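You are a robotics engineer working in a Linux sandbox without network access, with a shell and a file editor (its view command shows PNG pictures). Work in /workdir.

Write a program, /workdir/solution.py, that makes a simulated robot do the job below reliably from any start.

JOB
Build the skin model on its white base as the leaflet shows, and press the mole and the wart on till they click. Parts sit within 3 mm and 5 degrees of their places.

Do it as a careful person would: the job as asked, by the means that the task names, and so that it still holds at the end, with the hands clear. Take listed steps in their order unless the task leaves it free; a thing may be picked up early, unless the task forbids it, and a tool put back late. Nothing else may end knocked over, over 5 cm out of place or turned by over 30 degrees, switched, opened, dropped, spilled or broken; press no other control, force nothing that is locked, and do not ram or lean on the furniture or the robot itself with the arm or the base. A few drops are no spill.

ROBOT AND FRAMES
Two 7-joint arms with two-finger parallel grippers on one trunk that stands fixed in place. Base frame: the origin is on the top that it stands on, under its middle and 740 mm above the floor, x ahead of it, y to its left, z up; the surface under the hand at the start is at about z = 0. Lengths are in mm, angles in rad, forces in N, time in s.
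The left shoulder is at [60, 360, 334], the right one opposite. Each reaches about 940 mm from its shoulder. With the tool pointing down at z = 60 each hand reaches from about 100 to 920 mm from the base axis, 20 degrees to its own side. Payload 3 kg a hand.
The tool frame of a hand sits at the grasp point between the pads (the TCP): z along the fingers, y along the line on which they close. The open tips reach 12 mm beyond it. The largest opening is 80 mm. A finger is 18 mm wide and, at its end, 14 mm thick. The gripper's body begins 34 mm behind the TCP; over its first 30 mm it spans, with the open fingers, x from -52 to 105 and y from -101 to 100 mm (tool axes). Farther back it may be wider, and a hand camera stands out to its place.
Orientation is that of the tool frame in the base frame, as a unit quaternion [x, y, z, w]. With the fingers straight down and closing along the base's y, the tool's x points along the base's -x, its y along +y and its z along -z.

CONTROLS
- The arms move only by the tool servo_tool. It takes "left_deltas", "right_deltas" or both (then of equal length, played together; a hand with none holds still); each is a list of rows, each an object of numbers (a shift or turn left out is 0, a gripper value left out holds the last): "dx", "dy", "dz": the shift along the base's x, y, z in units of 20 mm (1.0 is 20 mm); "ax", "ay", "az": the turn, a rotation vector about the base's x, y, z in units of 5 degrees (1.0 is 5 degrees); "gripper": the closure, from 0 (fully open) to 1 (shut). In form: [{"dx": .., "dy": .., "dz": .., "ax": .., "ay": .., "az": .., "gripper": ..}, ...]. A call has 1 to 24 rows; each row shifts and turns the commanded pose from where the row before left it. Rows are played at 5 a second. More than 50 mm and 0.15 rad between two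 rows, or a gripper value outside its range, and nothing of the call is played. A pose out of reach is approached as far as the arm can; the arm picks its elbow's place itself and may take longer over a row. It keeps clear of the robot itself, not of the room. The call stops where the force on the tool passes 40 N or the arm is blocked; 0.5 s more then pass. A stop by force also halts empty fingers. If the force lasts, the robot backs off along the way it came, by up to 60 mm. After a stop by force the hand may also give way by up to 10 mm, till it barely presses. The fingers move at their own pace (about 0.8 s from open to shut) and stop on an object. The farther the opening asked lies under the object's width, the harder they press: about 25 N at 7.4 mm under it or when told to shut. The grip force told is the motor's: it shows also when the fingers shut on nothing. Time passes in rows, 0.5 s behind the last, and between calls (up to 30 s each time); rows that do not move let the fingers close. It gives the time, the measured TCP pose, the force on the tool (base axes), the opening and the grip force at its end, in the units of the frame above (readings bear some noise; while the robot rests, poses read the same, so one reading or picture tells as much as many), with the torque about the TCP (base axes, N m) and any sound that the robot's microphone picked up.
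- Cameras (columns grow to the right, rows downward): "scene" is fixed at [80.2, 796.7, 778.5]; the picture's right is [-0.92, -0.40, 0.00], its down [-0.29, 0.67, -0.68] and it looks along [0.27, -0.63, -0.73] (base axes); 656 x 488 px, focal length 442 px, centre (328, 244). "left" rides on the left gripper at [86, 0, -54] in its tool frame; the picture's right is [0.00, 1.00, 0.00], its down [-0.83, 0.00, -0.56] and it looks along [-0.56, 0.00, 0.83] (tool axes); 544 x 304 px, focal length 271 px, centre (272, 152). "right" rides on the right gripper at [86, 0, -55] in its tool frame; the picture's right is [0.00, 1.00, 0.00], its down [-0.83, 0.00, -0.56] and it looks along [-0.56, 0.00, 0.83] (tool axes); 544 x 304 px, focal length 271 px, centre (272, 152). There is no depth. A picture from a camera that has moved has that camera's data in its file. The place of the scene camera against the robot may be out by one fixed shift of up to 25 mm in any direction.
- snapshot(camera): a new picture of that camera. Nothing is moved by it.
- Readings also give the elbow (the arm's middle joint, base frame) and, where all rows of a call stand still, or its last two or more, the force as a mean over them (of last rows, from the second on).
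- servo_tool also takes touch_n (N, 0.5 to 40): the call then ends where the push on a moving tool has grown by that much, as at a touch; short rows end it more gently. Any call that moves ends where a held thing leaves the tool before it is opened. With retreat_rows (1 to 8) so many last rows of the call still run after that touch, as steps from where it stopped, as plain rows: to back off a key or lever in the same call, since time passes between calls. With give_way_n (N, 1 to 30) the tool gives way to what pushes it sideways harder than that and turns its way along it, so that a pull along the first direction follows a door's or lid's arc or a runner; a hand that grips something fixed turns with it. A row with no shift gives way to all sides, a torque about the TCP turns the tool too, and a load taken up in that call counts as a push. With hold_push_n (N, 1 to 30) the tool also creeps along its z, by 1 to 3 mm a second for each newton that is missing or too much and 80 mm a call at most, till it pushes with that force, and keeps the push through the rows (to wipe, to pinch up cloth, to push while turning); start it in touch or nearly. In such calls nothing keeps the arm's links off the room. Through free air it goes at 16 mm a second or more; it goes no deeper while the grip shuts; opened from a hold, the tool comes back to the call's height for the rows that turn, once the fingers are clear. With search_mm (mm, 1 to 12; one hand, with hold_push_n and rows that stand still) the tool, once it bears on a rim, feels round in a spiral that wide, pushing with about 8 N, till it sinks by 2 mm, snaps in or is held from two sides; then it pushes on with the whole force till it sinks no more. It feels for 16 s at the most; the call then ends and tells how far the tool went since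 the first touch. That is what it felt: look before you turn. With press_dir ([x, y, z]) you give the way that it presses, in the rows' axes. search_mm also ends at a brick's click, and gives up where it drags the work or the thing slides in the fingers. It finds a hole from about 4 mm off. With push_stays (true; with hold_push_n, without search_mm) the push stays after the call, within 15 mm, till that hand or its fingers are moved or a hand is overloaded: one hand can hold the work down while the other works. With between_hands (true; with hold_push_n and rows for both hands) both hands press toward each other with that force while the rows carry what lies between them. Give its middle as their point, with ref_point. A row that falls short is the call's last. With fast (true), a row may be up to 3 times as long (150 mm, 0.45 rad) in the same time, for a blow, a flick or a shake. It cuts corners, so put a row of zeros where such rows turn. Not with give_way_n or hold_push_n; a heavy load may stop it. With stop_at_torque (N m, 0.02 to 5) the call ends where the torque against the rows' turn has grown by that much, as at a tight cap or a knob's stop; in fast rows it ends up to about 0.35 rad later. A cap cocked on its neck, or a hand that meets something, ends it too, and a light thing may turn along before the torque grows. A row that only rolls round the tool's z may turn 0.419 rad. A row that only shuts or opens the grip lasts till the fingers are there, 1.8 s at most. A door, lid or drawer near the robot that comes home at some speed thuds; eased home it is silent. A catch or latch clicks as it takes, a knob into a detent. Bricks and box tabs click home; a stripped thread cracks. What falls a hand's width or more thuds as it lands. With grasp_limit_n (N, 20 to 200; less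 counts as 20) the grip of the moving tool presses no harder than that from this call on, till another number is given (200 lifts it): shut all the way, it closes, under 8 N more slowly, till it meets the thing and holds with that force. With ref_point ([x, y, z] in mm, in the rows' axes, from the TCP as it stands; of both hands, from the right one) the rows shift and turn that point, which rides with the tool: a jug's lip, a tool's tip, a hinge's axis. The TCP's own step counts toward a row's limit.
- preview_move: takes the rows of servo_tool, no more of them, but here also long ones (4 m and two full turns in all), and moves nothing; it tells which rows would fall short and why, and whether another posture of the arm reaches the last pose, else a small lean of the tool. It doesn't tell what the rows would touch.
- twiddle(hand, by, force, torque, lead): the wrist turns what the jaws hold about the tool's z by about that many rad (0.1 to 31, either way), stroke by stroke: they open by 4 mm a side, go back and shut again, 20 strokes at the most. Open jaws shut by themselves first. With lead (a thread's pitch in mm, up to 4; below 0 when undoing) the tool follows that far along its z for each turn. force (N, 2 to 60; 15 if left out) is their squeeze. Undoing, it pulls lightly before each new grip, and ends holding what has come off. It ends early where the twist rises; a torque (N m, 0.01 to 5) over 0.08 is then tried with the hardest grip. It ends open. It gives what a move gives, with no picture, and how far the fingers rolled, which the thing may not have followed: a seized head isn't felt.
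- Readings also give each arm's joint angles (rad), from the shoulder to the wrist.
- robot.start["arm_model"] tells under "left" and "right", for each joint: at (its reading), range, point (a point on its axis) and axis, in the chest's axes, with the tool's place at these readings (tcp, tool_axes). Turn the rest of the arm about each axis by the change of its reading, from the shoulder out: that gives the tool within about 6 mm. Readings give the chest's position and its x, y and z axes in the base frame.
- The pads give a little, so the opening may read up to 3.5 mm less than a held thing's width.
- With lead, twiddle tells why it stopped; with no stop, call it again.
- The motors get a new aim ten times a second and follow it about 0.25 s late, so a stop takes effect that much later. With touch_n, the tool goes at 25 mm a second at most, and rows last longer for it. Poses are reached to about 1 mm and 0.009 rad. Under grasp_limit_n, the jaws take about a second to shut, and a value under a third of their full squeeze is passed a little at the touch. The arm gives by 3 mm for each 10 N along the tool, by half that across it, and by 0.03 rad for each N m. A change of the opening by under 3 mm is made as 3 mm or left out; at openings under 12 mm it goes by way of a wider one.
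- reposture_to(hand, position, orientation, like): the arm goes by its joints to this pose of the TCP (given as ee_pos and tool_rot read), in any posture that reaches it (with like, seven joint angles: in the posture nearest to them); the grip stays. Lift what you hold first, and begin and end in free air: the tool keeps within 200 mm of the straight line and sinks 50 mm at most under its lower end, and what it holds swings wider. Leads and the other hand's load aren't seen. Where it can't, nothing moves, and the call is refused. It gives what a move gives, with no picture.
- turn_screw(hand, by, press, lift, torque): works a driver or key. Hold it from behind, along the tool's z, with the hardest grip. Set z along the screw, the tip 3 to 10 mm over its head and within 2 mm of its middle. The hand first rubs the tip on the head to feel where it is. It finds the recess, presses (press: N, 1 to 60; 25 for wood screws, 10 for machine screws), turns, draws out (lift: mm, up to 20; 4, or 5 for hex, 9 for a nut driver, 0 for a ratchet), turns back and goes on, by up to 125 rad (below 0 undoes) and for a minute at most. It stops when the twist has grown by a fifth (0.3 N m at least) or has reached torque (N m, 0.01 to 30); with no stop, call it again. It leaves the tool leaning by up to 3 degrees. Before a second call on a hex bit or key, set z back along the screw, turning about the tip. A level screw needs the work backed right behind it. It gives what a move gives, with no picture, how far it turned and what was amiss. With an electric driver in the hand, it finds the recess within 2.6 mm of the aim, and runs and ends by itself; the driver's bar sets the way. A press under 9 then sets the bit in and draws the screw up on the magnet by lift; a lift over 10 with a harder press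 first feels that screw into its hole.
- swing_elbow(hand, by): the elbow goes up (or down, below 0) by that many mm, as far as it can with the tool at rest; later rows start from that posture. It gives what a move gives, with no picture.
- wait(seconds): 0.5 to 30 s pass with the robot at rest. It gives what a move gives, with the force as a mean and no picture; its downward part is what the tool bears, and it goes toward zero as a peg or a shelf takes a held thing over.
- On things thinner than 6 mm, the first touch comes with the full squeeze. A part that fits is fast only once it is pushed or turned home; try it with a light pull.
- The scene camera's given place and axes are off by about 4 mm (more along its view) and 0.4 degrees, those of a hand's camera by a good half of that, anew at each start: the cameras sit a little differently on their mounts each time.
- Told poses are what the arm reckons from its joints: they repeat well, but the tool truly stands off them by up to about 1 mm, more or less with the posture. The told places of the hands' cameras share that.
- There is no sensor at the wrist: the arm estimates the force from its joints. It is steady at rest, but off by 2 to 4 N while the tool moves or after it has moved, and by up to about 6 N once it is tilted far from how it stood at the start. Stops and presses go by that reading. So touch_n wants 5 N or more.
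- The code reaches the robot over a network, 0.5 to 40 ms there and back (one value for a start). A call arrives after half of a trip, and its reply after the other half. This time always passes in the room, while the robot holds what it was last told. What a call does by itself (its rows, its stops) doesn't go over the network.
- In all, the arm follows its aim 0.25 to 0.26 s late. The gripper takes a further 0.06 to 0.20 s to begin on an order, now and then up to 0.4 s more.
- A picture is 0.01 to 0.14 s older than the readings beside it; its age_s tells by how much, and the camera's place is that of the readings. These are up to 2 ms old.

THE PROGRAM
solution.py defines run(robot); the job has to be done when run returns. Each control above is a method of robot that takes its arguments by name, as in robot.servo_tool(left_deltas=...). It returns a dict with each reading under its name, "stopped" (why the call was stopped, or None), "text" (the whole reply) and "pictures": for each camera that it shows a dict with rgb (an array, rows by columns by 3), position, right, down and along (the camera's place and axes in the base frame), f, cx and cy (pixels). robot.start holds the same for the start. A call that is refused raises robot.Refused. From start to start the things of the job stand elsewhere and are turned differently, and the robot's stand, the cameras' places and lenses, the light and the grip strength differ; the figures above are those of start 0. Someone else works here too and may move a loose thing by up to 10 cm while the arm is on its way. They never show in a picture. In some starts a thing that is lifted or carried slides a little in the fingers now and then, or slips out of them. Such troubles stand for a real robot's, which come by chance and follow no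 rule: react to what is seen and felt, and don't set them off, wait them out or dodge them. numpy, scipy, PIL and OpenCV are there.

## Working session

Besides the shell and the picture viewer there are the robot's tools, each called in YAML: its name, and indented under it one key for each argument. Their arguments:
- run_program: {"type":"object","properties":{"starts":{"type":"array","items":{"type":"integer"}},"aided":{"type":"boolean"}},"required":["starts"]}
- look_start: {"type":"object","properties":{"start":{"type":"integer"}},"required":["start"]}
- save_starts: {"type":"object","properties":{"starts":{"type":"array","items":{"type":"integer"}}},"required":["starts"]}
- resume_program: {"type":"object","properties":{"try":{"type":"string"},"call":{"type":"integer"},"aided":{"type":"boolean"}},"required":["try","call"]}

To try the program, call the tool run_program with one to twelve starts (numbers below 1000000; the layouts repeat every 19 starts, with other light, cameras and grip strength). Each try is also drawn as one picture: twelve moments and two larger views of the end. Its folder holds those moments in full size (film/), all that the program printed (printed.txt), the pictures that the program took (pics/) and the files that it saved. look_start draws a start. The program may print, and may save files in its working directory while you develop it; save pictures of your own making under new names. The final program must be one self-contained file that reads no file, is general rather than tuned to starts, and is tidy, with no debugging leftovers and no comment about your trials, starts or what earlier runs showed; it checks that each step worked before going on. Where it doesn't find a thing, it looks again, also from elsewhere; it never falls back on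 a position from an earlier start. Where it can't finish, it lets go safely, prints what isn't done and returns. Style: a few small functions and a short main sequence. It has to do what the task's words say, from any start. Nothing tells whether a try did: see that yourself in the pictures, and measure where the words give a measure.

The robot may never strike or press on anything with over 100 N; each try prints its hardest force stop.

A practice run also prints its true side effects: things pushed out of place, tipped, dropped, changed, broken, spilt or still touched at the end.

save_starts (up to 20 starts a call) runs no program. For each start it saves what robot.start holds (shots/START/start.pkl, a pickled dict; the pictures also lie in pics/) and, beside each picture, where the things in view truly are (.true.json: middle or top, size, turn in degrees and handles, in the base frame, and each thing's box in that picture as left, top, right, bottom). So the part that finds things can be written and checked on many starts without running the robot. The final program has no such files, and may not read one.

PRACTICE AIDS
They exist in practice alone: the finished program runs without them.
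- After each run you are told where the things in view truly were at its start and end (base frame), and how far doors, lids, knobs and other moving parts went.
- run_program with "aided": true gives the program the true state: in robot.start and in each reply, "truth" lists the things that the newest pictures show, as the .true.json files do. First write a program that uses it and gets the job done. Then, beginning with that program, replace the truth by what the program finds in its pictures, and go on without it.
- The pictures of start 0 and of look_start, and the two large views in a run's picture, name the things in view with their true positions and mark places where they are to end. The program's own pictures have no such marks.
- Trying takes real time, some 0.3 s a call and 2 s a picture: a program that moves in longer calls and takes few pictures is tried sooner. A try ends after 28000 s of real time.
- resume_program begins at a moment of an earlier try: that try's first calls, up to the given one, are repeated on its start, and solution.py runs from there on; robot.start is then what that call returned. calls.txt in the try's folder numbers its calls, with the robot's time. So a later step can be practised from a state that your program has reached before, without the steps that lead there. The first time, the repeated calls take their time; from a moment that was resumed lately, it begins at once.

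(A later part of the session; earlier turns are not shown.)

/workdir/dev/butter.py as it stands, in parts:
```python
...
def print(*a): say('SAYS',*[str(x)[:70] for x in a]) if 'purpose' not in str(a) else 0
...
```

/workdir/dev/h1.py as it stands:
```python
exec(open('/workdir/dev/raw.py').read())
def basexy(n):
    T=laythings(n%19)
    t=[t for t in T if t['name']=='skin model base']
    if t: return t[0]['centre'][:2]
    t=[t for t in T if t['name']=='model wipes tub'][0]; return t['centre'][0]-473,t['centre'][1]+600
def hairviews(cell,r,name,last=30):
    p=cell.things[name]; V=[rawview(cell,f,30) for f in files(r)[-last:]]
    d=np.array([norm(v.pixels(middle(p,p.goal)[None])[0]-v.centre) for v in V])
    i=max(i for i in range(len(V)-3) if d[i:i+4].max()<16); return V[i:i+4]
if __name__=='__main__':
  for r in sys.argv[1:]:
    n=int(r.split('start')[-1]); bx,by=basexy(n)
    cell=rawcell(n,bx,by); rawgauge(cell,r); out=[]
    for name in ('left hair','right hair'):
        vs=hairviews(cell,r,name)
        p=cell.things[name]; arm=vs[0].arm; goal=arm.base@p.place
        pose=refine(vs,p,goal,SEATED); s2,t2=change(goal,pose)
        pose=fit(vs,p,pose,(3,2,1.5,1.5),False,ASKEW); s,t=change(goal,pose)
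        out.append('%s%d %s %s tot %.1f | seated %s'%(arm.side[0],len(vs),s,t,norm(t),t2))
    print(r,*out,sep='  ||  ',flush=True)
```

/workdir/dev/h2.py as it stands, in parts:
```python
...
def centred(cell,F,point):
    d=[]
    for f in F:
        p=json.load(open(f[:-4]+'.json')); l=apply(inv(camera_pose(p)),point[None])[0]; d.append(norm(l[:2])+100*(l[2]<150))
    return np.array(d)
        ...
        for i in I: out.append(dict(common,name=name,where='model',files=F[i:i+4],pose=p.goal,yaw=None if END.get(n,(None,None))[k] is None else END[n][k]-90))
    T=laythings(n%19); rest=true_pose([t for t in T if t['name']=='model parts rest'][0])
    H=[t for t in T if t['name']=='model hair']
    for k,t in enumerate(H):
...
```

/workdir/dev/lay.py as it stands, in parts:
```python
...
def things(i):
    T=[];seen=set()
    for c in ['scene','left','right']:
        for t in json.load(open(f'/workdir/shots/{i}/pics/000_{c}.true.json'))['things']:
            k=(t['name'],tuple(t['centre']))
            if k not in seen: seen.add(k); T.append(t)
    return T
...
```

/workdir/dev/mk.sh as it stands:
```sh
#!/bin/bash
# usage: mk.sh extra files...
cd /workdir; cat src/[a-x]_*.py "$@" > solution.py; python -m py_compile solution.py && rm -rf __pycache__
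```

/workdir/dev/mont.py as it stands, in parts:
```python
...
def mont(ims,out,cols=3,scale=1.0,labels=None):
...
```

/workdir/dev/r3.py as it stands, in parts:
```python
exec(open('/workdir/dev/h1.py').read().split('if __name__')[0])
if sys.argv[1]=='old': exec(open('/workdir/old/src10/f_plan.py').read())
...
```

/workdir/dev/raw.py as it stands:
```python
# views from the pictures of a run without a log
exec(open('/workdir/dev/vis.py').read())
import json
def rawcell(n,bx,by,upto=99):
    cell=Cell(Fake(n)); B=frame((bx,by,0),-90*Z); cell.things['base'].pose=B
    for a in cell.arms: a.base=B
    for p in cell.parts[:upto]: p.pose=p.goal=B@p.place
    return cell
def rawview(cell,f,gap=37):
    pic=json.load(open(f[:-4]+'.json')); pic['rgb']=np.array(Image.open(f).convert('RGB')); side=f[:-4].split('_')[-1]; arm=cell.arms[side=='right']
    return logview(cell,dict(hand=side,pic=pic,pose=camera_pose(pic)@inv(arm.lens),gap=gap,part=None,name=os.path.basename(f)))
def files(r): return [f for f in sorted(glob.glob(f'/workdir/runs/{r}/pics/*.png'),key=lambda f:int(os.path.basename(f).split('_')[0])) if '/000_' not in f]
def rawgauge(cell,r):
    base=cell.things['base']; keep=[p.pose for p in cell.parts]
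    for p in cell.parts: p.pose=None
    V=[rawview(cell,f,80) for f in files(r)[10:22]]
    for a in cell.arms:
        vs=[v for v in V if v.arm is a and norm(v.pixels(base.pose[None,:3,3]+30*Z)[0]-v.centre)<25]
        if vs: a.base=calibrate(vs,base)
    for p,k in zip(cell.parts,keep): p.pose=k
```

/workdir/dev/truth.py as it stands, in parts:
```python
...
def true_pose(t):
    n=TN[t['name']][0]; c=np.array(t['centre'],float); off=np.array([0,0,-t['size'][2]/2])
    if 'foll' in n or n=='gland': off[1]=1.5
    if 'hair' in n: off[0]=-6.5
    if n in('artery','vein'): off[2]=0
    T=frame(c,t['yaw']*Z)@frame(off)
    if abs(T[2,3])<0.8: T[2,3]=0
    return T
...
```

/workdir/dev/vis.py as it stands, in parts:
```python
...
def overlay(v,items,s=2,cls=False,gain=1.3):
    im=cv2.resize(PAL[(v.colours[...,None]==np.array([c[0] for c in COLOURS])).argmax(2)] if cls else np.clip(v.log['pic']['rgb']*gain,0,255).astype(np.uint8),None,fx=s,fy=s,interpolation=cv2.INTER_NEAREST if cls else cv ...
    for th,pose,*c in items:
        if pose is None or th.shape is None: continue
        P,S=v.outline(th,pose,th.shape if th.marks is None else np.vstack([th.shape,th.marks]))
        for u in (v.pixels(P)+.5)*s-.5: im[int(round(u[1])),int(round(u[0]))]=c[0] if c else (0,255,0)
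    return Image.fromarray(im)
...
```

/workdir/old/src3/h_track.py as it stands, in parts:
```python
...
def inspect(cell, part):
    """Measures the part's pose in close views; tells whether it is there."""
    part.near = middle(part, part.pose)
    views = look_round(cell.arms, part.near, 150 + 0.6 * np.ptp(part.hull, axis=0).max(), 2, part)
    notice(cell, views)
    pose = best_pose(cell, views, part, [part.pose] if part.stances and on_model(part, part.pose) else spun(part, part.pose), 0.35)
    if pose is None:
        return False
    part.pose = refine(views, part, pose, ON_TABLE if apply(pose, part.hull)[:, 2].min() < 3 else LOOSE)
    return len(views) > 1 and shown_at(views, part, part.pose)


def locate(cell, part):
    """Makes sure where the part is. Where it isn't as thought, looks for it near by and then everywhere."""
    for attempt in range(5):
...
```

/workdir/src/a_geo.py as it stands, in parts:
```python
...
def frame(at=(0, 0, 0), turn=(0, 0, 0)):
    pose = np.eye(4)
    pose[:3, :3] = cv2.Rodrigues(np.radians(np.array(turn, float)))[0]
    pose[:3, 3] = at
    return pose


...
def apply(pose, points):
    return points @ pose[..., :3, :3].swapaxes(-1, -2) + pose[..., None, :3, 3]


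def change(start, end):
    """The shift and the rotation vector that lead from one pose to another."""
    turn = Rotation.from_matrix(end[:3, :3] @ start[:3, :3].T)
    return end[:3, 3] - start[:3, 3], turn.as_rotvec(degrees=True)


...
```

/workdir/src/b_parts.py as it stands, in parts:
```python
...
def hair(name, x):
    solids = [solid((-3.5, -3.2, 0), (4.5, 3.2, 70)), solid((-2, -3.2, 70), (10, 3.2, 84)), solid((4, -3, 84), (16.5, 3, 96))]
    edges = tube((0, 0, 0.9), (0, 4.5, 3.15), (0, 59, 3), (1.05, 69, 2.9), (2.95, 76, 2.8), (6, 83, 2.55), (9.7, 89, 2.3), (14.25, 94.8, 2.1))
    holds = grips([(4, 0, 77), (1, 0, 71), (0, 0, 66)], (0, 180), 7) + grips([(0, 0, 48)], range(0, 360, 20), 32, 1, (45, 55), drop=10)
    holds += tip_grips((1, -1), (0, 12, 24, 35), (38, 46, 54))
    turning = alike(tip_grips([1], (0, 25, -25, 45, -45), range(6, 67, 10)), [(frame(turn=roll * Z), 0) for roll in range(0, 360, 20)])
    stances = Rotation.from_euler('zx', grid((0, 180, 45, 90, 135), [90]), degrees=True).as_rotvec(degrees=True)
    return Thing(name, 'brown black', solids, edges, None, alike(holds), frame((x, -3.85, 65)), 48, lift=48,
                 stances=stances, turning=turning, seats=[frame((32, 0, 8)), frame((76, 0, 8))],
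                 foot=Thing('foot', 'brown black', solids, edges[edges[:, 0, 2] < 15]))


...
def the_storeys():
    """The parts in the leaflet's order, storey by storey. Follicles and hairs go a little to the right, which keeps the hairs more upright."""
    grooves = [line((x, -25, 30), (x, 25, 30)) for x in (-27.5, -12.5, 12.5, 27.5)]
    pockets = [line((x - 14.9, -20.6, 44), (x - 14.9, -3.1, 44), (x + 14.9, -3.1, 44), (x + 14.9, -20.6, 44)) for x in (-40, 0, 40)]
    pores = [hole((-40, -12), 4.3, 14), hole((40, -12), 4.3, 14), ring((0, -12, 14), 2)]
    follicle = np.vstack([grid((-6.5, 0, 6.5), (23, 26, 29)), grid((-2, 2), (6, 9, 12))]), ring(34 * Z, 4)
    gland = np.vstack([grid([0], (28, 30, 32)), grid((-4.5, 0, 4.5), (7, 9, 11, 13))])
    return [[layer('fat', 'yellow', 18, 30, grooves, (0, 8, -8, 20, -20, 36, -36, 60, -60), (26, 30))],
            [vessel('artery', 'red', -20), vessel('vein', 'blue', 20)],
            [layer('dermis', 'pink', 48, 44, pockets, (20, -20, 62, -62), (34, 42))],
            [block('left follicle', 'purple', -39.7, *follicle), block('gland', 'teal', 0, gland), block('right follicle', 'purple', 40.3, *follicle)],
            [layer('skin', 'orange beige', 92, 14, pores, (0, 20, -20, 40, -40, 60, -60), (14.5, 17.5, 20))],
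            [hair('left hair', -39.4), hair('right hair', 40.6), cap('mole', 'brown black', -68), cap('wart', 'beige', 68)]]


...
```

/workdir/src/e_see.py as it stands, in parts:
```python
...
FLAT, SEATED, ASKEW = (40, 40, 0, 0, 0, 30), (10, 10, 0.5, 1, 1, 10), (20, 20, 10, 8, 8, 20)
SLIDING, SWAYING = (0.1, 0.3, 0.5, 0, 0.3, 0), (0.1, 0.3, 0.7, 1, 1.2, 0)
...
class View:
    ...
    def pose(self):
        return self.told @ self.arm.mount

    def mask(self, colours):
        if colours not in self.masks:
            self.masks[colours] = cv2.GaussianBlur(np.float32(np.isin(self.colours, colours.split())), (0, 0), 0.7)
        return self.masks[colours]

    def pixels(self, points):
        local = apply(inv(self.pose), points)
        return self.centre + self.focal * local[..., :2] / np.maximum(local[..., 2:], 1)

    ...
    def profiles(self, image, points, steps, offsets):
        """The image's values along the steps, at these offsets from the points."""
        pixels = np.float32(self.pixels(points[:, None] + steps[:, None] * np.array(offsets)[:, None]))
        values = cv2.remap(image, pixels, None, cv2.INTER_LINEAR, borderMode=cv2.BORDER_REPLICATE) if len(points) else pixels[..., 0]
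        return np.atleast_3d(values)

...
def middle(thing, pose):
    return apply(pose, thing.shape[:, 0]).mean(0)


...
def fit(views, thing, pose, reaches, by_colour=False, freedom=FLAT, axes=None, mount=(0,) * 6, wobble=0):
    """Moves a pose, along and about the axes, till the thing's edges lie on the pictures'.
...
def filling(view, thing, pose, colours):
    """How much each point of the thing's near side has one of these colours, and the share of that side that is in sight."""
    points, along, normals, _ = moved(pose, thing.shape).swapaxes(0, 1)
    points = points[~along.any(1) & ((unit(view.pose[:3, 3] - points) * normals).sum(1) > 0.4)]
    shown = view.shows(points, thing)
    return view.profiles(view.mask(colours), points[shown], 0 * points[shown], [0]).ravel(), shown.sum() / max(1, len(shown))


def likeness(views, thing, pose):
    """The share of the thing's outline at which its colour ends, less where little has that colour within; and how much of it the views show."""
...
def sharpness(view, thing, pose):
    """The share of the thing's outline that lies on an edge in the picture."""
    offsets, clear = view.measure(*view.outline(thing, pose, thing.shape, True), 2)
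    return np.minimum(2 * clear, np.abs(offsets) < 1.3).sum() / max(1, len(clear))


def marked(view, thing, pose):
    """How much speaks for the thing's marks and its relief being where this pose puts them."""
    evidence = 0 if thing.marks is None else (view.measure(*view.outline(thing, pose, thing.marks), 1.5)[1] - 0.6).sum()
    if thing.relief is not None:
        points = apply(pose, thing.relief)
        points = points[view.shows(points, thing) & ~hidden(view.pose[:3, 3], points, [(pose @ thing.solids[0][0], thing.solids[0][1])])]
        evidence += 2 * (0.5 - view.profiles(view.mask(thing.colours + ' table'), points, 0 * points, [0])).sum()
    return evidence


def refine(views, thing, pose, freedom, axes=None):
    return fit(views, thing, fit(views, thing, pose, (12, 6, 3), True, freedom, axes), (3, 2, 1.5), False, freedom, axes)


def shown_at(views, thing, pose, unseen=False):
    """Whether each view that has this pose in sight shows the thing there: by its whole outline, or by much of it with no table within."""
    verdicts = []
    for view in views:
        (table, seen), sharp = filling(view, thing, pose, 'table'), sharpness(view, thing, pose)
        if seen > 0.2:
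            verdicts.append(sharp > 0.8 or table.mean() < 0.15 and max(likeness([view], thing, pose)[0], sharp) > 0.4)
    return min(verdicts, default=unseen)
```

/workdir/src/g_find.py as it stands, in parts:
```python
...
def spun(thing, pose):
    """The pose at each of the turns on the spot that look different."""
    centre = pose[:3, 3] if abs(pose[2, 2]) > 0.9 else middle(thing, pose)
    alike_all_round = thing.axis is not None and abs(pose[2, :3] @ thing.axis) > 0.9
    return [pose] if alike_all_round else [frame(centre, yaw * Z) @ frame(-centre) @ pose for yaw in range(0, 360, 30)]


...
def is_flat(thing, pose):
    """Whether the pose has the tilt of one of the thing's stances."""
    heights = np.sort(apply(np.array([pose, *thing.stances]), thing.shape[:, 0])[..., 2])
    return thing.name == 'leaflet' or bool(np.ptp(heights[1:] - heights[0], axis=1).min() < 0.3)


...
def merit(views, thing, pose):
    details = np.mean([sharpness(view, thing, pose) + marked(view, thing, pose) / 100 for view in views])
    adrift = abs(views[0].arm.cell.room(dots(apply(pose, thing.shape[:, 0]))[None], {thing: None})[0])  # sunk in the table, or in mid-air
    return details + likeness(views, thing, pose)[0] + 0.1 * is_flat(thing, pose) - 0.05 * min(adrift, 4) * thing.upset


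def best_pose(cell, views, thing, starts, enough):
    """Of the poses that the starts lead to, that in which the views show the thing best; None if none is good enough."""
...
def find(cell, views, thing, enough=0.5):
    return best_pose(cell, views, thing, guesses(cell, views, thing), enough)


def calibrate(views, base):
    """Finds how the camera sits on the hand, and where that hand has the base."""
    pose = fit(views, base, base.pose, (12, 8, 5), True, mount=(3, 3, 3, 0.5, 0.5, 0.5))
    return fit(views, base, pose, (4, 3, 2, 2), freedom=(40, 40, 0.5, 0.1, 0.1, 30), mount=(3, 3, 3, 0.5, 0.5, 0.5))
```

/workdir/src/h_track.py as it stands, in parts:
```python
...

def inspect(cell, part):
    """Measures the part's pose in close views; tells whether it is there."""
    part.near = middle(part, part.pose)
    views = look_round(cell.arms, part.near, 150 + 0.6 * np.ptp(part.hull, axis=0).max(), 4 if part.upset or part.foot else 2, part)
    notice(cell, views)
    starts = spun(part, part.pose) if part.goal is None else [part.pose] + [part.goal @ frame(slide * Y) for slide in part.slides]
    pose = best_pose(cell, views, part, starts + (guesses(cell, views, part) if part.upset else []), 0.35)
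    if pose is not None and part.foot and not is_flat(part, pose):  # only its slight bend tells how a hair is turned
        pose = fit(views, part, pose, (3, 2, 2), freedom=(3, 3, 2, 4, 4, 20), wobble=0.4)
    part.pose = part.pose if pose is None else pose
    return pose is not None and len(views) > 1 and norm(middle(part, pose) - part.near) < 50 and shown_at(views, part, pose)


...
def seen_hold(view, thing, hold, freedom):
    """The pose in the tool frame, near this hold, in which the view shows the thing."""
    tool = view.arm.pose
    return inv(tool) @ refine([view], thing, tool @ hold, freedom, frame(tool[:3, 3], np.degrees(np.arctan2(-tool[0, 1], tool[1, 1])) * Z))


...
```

View /tmp/h.png

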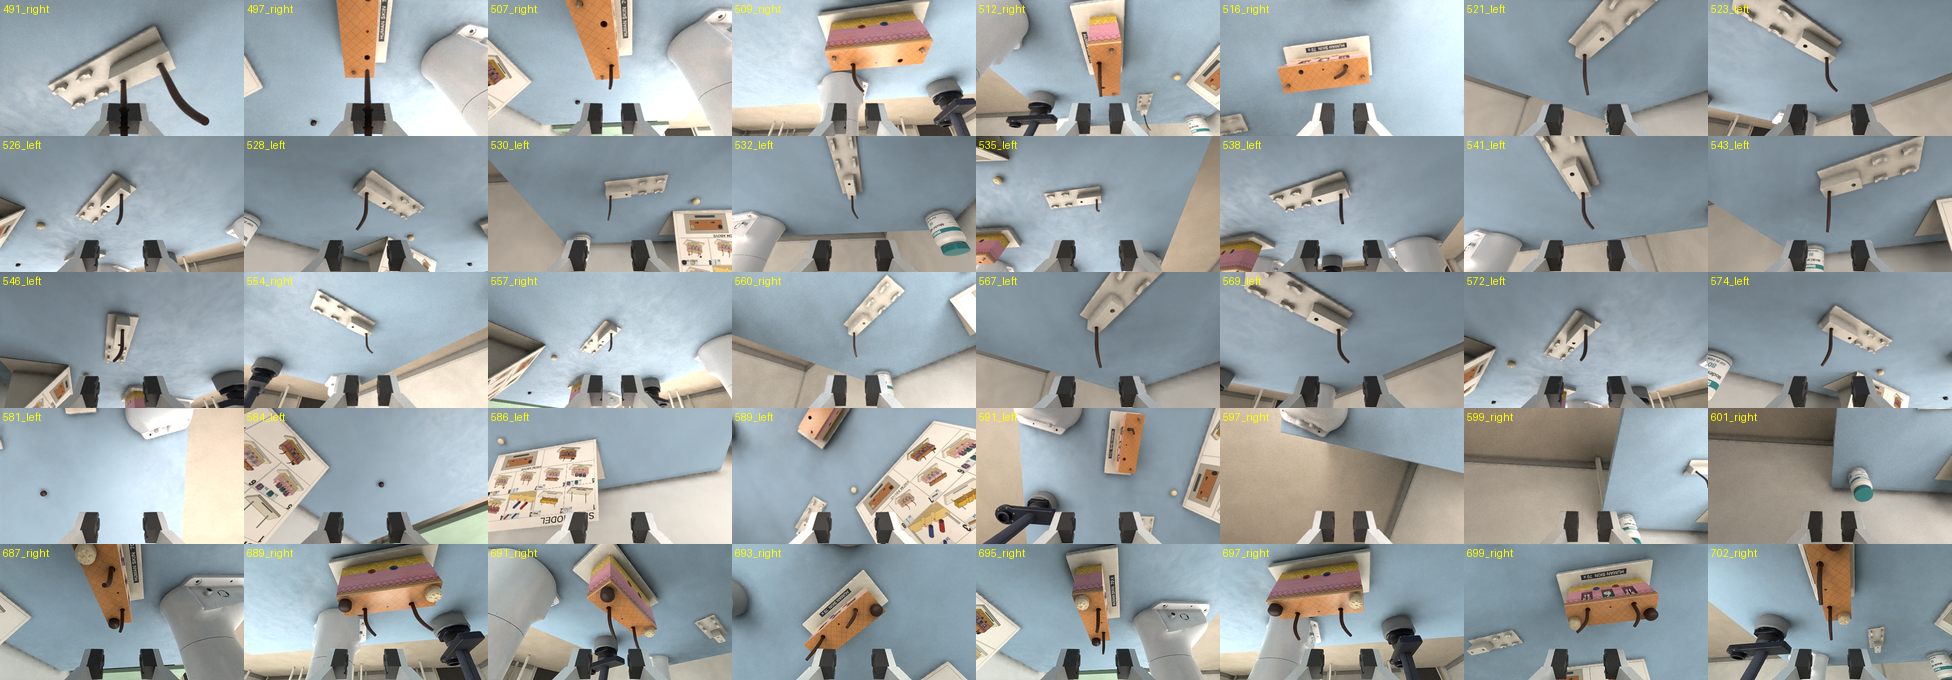

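```bash
cd /workdir && cat > dev/h5.py <<'E'
exec(open('/workdir/dev/h1.py').read().split('if __name__')[0])
r='040_start94'; n=94; bx,by=basexy(n)
cell=rawcell(n,bx,by,9); rawgauge(cell,r); T=laythings(n%19)
cell.things['rest'].pose=true_pose([t for t in T if t['name']=='model parts rest'][0])
p=cell.things['right hair']; P=true_pose(min((t for t in T if t['name']=='model hair'),key=lambda t:t['centre'][1]))
F={int(os.path.basename(f).split('_')[0]):f for f in files(r)}; ims=[]
for ks in ((521,523,526,528),(538,541,543,546),(567,569,572,574)):
    V=[rawview(cell,F[k],15) for k in ks]; p.pose=P
    Q=best_pose(cell,V,p,spun(p,P),.35); print(ks,None if Q is None else change(P,Q))
    if Q is None: Q=refine(V,p,P,SEATED)
    W=fit(V,p,Q,(3,2,2),freedom=(3,3,2,4,4,20),wobble=.4); print('  polished',change(P,W),shown_at(V,p,Q),shown_at(V,p,W))
    for v in V:
        print('   ',[np.array([sharpness(v,p,A),filling(v,p,A,'table')[0].mean(),likeness([v],p,A)[0]]) for A in (Q,W)])
        ims+=[overlay(v,[(p,W)],2,cls=c).crop((2*222,2*100,2*322,2*240)) for c in (0,1)]
mont(ims[:16],'/tmp/h.png',8)
E
python3 dev/h5.py
```

```text
(521, 523, 526, 528) (array([-0.95,  0.74, -1.09]), array([2.48, 0.69, 9.4 ]))
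  polished (array([-0.76, -0.18, -1.02]), array([ 0.84,  1.  , -0.1 ])) False False
    [array([0.89, 0.08, 0.96]), array([0.99, 0.1 , 1.  ])]
    [array([0.57, 0.18, 0.99]), array([0.71, 0.15, 1.  ])]
    [array([0.38, 0.24, 0.83]), array([0.51, 0.16, 1.  ])]
    [array([0.88, 0.1 , 0.98]), array([0.92, 0.12, 1.  ])]
(538, 541, 543, 546) (array([-2.  ,  0.45, -0.75]), array([ 0.55,  2.28, -0.56]))
  polished (array([-0.81,  0.25, -0.73]), array([0.85, 1.02, 0.74])) False False
    [array([1.  , 0.07, 1.  ]), array([0.96, 0.12, 1.  ])]
    [array([0.58, 0.22, 0.84]), array([0.52, 0.18, 0.96])]
    [array([0.28, 0.2 , 0.94]), array([0.88, 0.12, 0.97])]
    [array([0.91, 0.  , 0.99]), array([0.95, 0.  , 0.99])]
(567, 569, 572, 574) (array([-1.21,  0.91, -0.47]), array([2.34, 1.26, 5.31]))
  polished (array([-0.75, -0.11, -0.63]), array([0.86, 1.03, 0.23])) False False
    [array([0.98, 0.07, 0.97]), array([1.  , 0.09, 1.  ])]
    [array([0.47, 0.19, 0.93]), array([0.73, 0.16, 0.96])]
    [array([0.73, 0.16, 1.  ]), array([1.  , 0.11, 1.  ])]
    [array([0.96, 0.11, 0.99]), array([1.  , 0.12, 0.98])]
```

View /tmp/h.png

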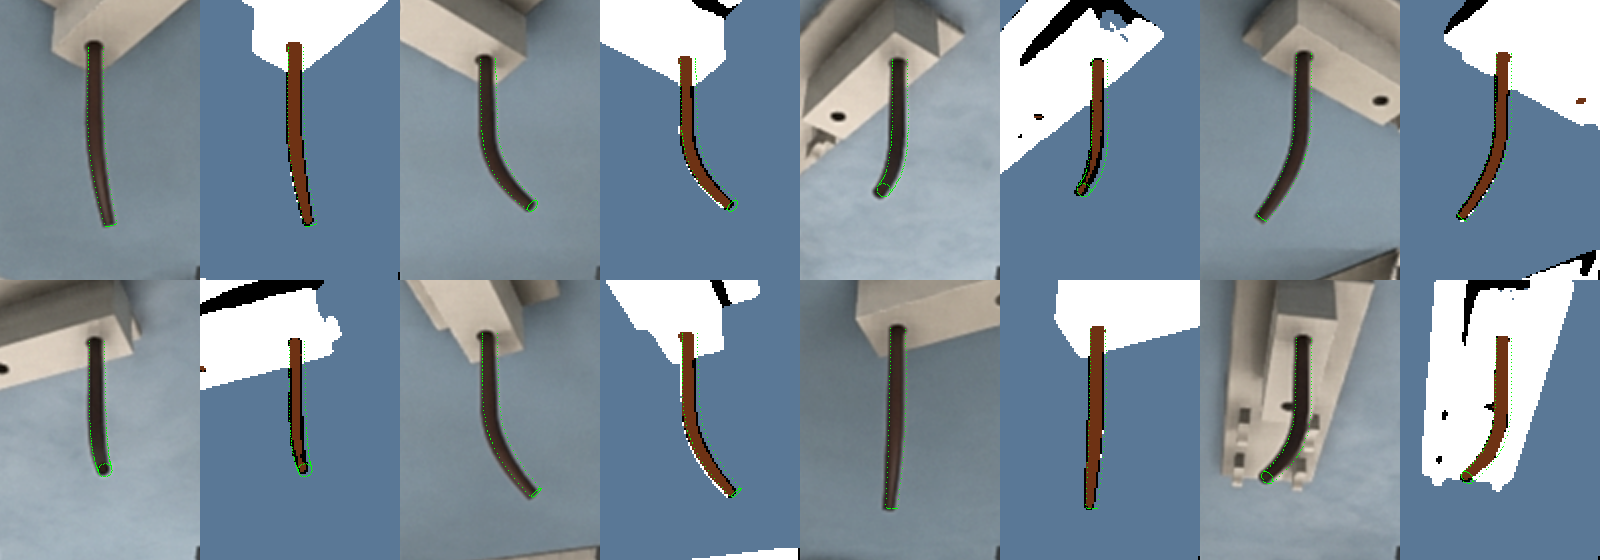

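```bash
cd /workdir && cat > dev/h6.py <<'E'
exec(open('/workdir/dev/h1.py').read().split('if __name__')[0])
for r in sys.argv[1:]:
    n=int(r.split('start')[-1]); bx,by=basexy(n); cell=rawcell(n,bx,by,0); base=cell.things['base']
    V=[rawview(cell,f,80) for f in files(r)[10:22]]; s=''
    for a in cell.arms:
        vs=[v for v in V if v.arm is a and norm(v.pixels(base.pose[None,:3,3]+30*Z)[0]-v.centre)<25]
        B=calibrate(vs,base); R=np.array([v.pose[:2,0] for v in vs])
        s+=' || %s%d onesided %.2f err %s'%(a.side[0],len(vs),norm(R.mean(0)),change(base.pose,B)[0].round(1))
    print(n,(int(bx),int(by)),s,flush=True)
E
python3 dev/h6.py 040_start94 039_start85 040_start88 040_start92 038_start75 040_start93 > /tmp/a.txt 2>&1 & python3 dev/h6.py 040_start89 040_start90 040_start91 040_start95 040_start96 040_start97 > /tmp/b.txt 2>&1; wait; cat /tmp/a.txt /tmp/b.txt
cat > /tmp/v.py <<'E'
exec(open('/workdir/dev/raw.py').read())
S=[]
for r in ('040_start88','040_start92'):
    F=files(r); P=np.array([json.load(open(f[:-4]+'.json'))['position'] for f in F])
    i=min(i for i in range(len(F)-8) if np.ptp(P[i:i+9],axis=0).max()<25); S+=F[i-4:i+2]+F[i+9:i+11]
mont([Image.open(f).convert('RGB').point(lambda v:min(255,int(v*1.5))) for f in S],'/tmp/h.png',4,0.75,[os.path.basename(f)[:-4] for f in S])
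E
python3 /tmp/v.py
```

```text
94 (276, 250)  || l5 onesided 0.30 err [ 0.1  0.1 -0.2] || r5 onesided 0.20 err [ 0.8 -0.3 -0.6]
85 (276, -250)  || l5 onesided 0.20 err [-1.5  0.1  0.1] || r5 onesided 0.06 err [-0.7 -0.4 -0.4]
88 (276, 150)  || l5 onesided 0.20 err [ 0.   0.5 -0.4] || r5 onesided 0.20 err [-0.1  0.4 -0.1]
92 (226, 300)  || l5 onesided 0.30 err [-0.6  0.5  0.2] || r5 onesided 0.28 err [-0.1  0.3 -0.1]
75 (276, 250)  || l5 onesided 0.30 err [-0.   0.  -0.2] || r5 onesided 0.20 err [-0.   0.6  0.2]
93 (276, 250)  || l5 onesided 0.30 err [-0.2 -0.3 -0.5] || r5 onesided 0.20 err [ 0.  -0.2  0.1]
89 (276, -50)  || l5 onesided 0.20 err [0.2 0.2 0.2] || r5 onesided 0.20 err [0.6 0.2 0.1]
90 (276, -50)  || l5 onesided 0.20 err [0.5 0.3 0.1] || r5 onesided 0.20 err [-0.1  0.3 -0.2]
91 (276, 250)  || l5 onesided 0.30 err [ 0.   0.2 -0.5] || r5 onesided 0.20 err [-0.   0.4 -0.1]
95 (226, 200)  || l5 onesided 0.30 err [-0.1  0.7 -0.1] || r5 onesided 0.20 err [0.1 1.  0.3]
96 (276, 50)  || l5 onesided 0.20 err [-0.  -0.2  0. ] || r5 onesided 0.20 err [-0.  -0.   0.2]
97 (226, 100)  || l5 onesided 0.10 err [ 0.1 -0.3  0. ] || r5 onesided 0.20 err [-0.1  0.1  0.2]
```

View /tmp/h.png

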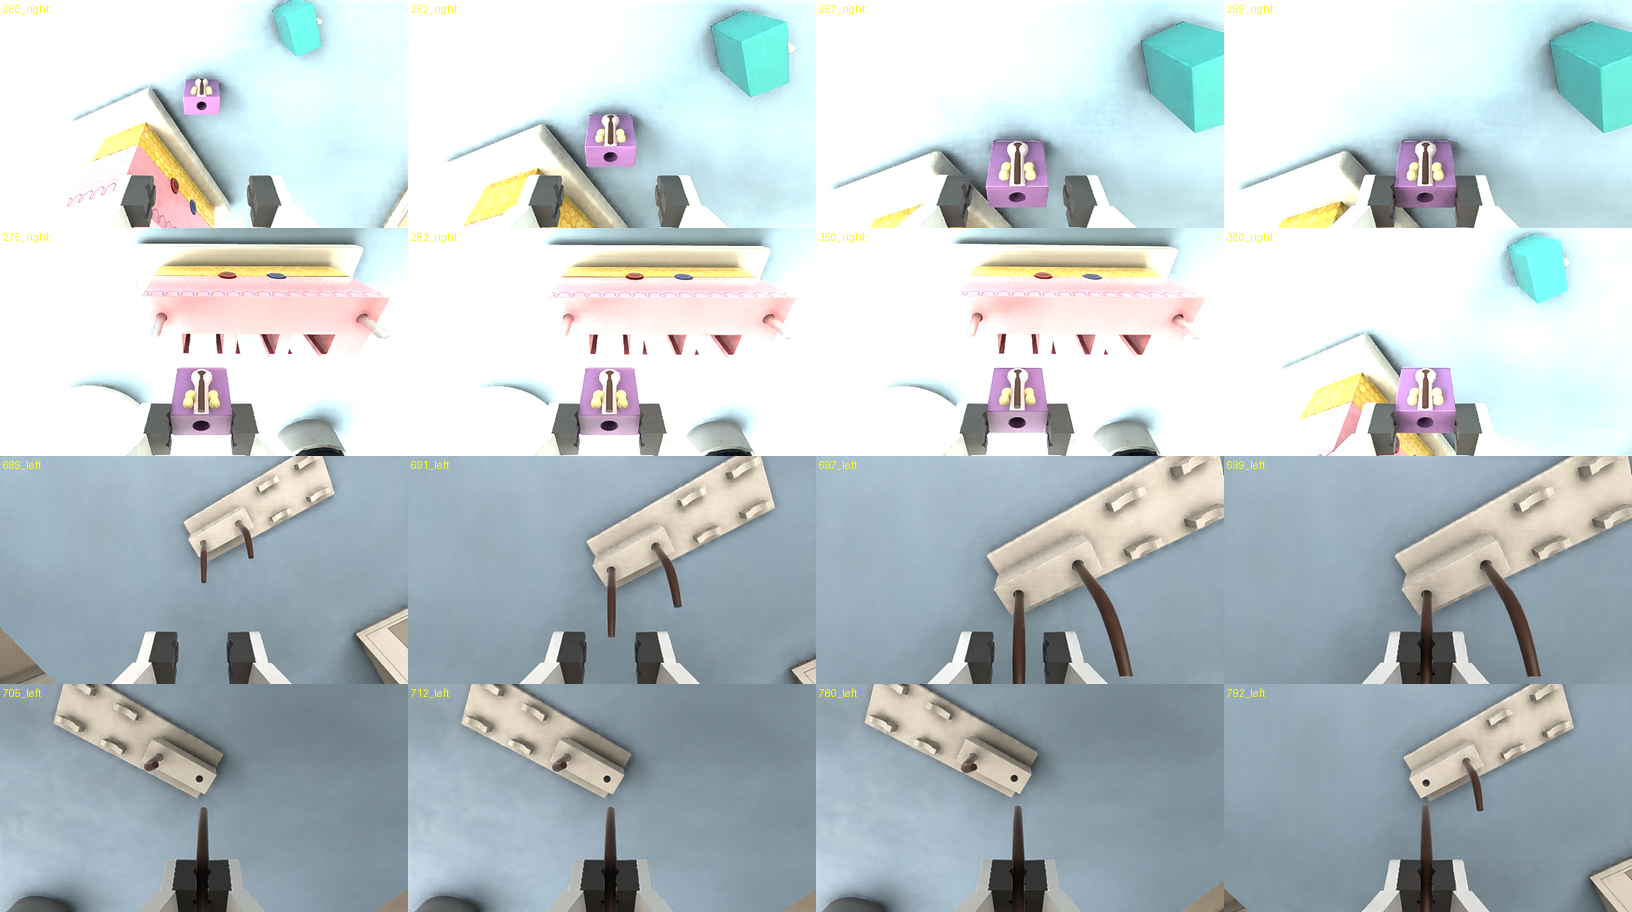

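```bash
cd /workdir && cat > dev/h7.py <<'E'
exec(open('/workdir/dev/h1.py').read().split('if __name__')[0])
tl=lambda T:np.degrees(np.arccos(np.clip(-T[2,2],-1,1)))*np.sign(T[2,0])
r='040_start92'; n=92; bx,by=basexy(n); cell=rawcell(n,bx,by,9); rawgauge(cell,r)
F={int(os.path.basename(f).split('_')[0]):f for f in files(r)}; K=sorted(F); i=K.index(689)
V=[rawview(cell,F[k],25) for k in K[i-4:i]]; rest=cell.things['rest']; rest.pose=find(cell,V,rest); print('rest',rest.pose[:3,3],[v.arm.side for v in V])
p=cell.things['left hair']; seat=(rest.pose@p.seats[1])[:3,3]; print('seat',seat)
P=best_pose(cell,V,p,spun(p,rest.pose@p.seats[1]),.3); P=fit(V,p,P,(3,2,2),freedom=(3,3,2,4,4,20),wobble=.4); print('hair',P[:3,3])
v=rawview(cell,F[699],5); hold=inv(v.arm.pose)@P
for k in K[K.index(705):K.index(792)+1]:
    v=rawview(cell,F[k],5); hold=seen_hold(v,p.foot,hold,SWAYING); R=refine([v],rest,rest.pose,FLAT)
    print(k,'aim-seat',(v.arm.pose@frame(25*Z)@hold)[:3,3]-seat,'rest here',(R@p.seats[1])[:2,3]-seat[:2])
r='040_start88'; n=88; bx,by=basexy(n); cell=rawcell(n,bx,by,4); rawgauge(cell,r)
F={int(os.path.basename(f).split('_')[0]):f for f in files(r)}; K=sorted(F); i=K.index(260)
V=[rawview(cell,F[k],46) for k in K[i-2:i+2]]; p=cell.things['left follicle']; P=find(cell,V,p)
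v=rawview(cell,F[269],28); hold=inv(v.arm.pose)@P; print('grip',inv(hold)[:3,3],tl(v.arm.pose))
for k in [269,275,282,290,350]:
    k=min(K,key=lambda j:abs(j-k)); v=rawview(cell,F[k],28); h=seen_hold(v,p,hold,(2,2,2,2,4,2)); print(k,*change(v.arm.base@p.place,v.arm.pose@frame(25*Z)@h),'slid',*change(hold,h))
E
python3 dev/h7.py; grep -n "" runs/040_start88/calls.txt | sed -n '245,275p' | awk '{printf "%s %s | ",$2,substr($4,1,4)}'
```

```text
rest [334.32   0.7    0.  ] ['right', 'right', 'right', 'right']
seat [340.76 -75.03   8.  ]
hair [340.62 -71.01   8.43]
705 aim-seat [-0.79 -2.38 47.98] rest here [0.34 0.51]
712 aim-seat [-0.44 -1.94 48.3 ] rest here [0.44 0.34]
720 aim-seat [-0.3  -2.28 49.05] rest here [0.29 0.49]
729 aim-seat [-0.32 -2.37 48.08] rest here [0.4  0.44]
736 aim-seat [-1.91 -3.55 48.8 ] rest here [0.54 0.08]
744 aim-seat [-1.39 -2.06 47.73] rest here [0.28 0.35]
753 aim-seat [ 0.31 -2.67 48.25] rest here [0.45 0.15]
762 aim-seat [-0.29 -2.6  48.9 ] rest here [ 0.5  -0.08]
771 aim-seat [-1.16 -2.76 49.26] rest here [ 0.31 -0.13]
780 aim-seat [ 0.2  -1.34 48.09] rest here [0.66 0.16]
792 aim-seat [-1.49  4.88 48.13] rest here [-0.06  0.29]
grip [ 0.11 -1.12 37.67] 0.1556249500898817
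269 [ 94.82  41.6  -82.2 ] [  -7.33   -4.78 -114.66] slid [-2.09 -0.08 -0.77] [-0.12 -7.32 -0.17]
275 [-2.56  0.27 41.54] [  -6.76    0.41 -179.67] slid [-1.55 -0.16 -0.21] [ 0.04 -3.83 -0.03]
282 [-2.2   0.36 41.9 ] [  -6.28    0.72 -179.72] slid [-1.55 -0.16 -0.21] [ 0.05 -3.94  0.01]
289 [-2.43 -0.16 41.28] [  -5.97    0.14 -179.37] slid [-1.53 -0.12 -0.24] [-0.07 -3.77  0.03]
350 [-4.39 -0.25 39.4 ] [  -9.17   -0.16 -179.18] slid [-2.92 -0.11  1.27] [-0.19 -5.74 -0.02]
410.4 serv | 411.5 serv | 411.5 snap | 412.7 serv | 415.6 serv | 417.0 serv | 418.1 serv | 419.3 serv | 419.3 snap | 420.5 serv | 421.2 serv | 422.0 serv | 425.1 serv | 426.4 serv | 427.8 serv | 429.0 serv | 430.1 serv | 430.1 snap | 431.3 serv | 432.0 serv | 432.7 serv | 435.8 serv | 437.1 serv | 438.2 serv | 439.3 serv | 439.3 snap | 440.5 serv | 441.2 serv | 442.0 serv | 444.9 serv | 446.3 serv | 
```

```bash
cd /workdir && python3 - <<'E'
def sub(f,a,b):
    s=open(f).read(); assert s.count(a)==1,(f,a,s.count(a)); open(f,'w').write(s.replace(a,b))
sub('src/b_parts.py',"seats=[frame((32, 0, 8)), frame((76, 0, 8))]","seats=[frame((28, 0, 8)), frame((72, 0, 8))]")
E
cat > dev/h8.py <<'E'
exec(open('/workdir/dev/h1.py').read().split('if __name__')[0])
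print('feet on rest',np.mean([sorted(apply(inv(true_pose([t for t in L if t['name']=='model parts rest'][0])),np.array([true_pose(t)[:3,3] for t in L if t['name']=='model hair'])).tolist()) for L in (LAY[n] for n in range(19))],0))
r='040_start88'; n=88; bx,by=basexy(n); cell=rawcell(n,bx,by,4); rawgauge(cell,r)
F={int(os.path.basename(f).split('_')[0]):f for f in files(r)}; K=sorted(F); i=K.index(260)
V=[rawview(cell,F[k],46) for k in K[i-2:i+3]]; p=cell.things['left follicle']; P=find(cell,V[:4],p); Q=refine(V[:2],p,P@frame(turn=180*Z),FLAT); P=refine(V[:2],p,P,FLAT)
print('merit',merit(V[:2],p,P),merit(V[:2],p,Q))
for v in V: print(v.log['name'],[np.array([marked(v,p,A),sharpness(v,p,A),likeness([v],p,A)[0]]) for A in (P,Q)])
mont([overlay(v,[(p,P)],3,cls=c,gain=1).crop((3*222,3*112,3*322,3*192)) for v in V[:2] for c in (0,1)],'/tmp/h.png',4)
E
python3 dev/h8.py
```

```text
feet on rest [[28.63  0.72  8.  ]
 [72.66  0.79  8.  ]]
merit 1.9695788578553635 1.9869859771295029
254_right.png [array([9.75, 0.92, 0.89]), array([21.74,  0.92,  0.89])]
257_right.png [array([9.02, 0.84, 0.9 ]), array([0.51, 0.84, 0.9 ])]
260_right.png [array([26.96,  0.99,  0.98]), array([9.  , 0.99, 0.98])]
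262_right.png [array([26.85,  0.83,  0.96]), array([9.  , 0.83, 0.96])]
267_right.png [array([26.76,  0.92,  0.8 ]), array([12.  ,  0.92,  0.8 ])]
```

View /tmp/h.png

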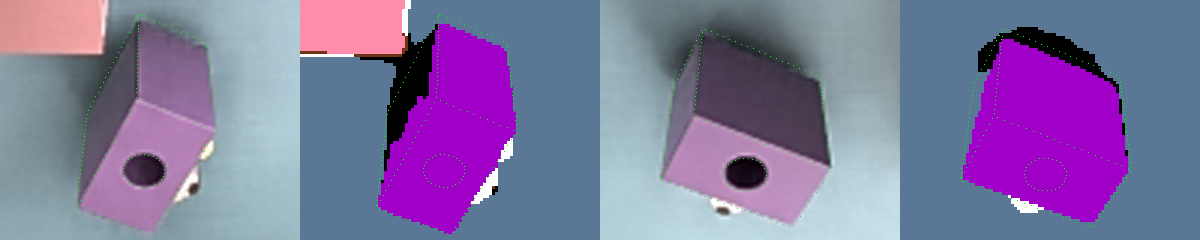

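```bash
cd /workdir && python3 - <<'E'
def sub(f,a,b):
    s=open(f).read(); assert s.count(a)==1,(f,a,s.count(a)); open(f,'w').write(s.replace(a,b))
sub('src/e_see.py',"""        evidence += 2 * (0.5 - view.profiles(view.mask(thing.colours + ' table'), points, 0 * points, [0])).sum()
""","""        against = 2 * view.mask(thing.colours + ' table') + view.mask('black')  # what lies in shadow counts neither way
        evidence += (1 - view.profiles(against, points, 0 * points, [0])).sum()
""")
sub('src/e_see.py',"""        (table, seen), sharp = filling(view, thing, pose, 'table'), sharpness(view, thing, pose)
        if seen > 0.2:
            verdicts.append(sharp > 0.8 or table.mean() < 0.15 and max(likeness([view], thing, pose)[0], sharp) > 0.4)
""","""        table, seen = filling(view, thing, pose, 'table')
        if seen > 0.2:
            share = max(sharpness(view, thing, pose), likeness([view], thing, pose)[0])
            verdicts.append(share > (0.4 if table.mean() < 0.15 else 0.8))
""")
sub('src/h_track.py','''def inspect(cell, part):
    """Measures the part's pose in close views; tells whether it is there."""''','''def inspect(cell, part, lenient):
    """Measures the part's pose in close views; tells whether it is there, by all of them or, if lenient, by half."""''')
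sub('src/h_track.py','''    if pose is not None and part.foot and not is_flat(part, pose):  # only its slight bend tells how a hair is turned
        pose = fit(views, part, pose, (3, 2, 2), freedom=(3, 3, 2, 4, 4, 20), wobble=0.4)
    part.pose = part.pose if pose is None else pose
    return pose is not None and len(views) > 1 and norm(middle(part, pose) - part.near) < 50 and shown_at(views, part, pose)
''','''    if pose is None:
        return False
    if part.foot and not is_flat(part, pose):  # only its slight bend tells how a hair is turned
        pose = fit(views, part, pose, (3, 2, 2), freedom=(3, 3, 2, 4, 4, 20), wobble=0.4)
    part.pose = pose
    shown = shown_at(views, part, pose) or lenient and np.mean([shown_at([view], part, pose) for view in views]) >= 0.5
    return shown and len(views) > 1 and norm(middle(part, pose) - part.near) < 50
''')
sub('src/h_track.py',"inspect(cell, part):\n            return","inspect(cell, part, lenient=attempt == 4):\n            return")
E
cat > dev/h9.py <<'E'
exec(open('/workdir/dev/h2.py').read().split('out=[]')[0])
new=marked; exec('def marked'+open('/workdir/old/src11/e_see.py').read().split('def marked')[1].split('\n\n\n')[0]); old=marked; marked=new
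R=[]
for r in sys.argv[1:]:
    n=int(r.split('start')[-1]); bx,by=basexy(n); cell=rawcell(n,bx,by,4); rawgauge(cell,r); F=files(r)
    for t in LAY[n%19]:
        if t['name'] in ('hair follicle','sweat gland'):
            p=cell.things[TN[t['name']][0]]; P=true_pose(t); d=centred(cell,F,middle(p,P)); I=[i for i in range(len(F)-1) if d[i:i+2].max()<8]
            if not I: continue
            V=[rawview(cell,f,45) for f in F[I[0]:I[0]+2]]; P=refine(V,p,P,FLAT); Q=P@frame(turn=180*Z)
            if shown_at(V,p,P): R.append([n,p.name=='gland']+[sum(m(v,p,P)-m(v,p,Q) for v in V) for m in (old,new)])
R=np.array(R); print(len(R),R[:,2:].mean(0)); print(R[np.argsort(R[:,2:].min(1))[:5]])
E
export OMP_NUM_THREADS=1 OPENBLAS_NUM_THREADS=1; R=($(ls runs | grep -E '^0(38|39|40)_')); python3 dev/h9.py ${R[@]:0:15} > /tmp/a.txt 2>&1 & python3 dev/h9.py ${R[@]:15} > /tmp/b.txt 2>&1; wait; cat /tmp/a.txt /tmp/b.txt
```

```text
45 [32.76 31.54]
[[76.    1.   18.52 24.72]
 [74.    1.   32.35 21.35]
 [79.    1.   31.82 21.55]
 [74.    0.   22.51 23.4 ]
 [69.    0.   23.44 26.04]]
42 [30.17 29.58]
[[88.    0.   -3.48 10.64]
 [88.    1.   15.12 14.62]
 [85.    0.   14.82 22.03]
 [95.    1.   18.5  25.13]
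 [90.    0.   19.19 22.45]]
```

```bash
cd /workdir && python3 dev/h5.py | grep polished | awk '{print $(NF-1),$NF}' && bash dev/mk.sh && cp solution.py old/solution_v12.py && cp -r src old/src12 && wc -l solution.py && grep -n "inspect(" solution.py
```

```text
True True
True True
True True
1431 solution.py
1154:def inspect(cell, part, lenient):
1179:        if part.pose is not None and inspect(cell, part, lenient=attempt == 4):
```

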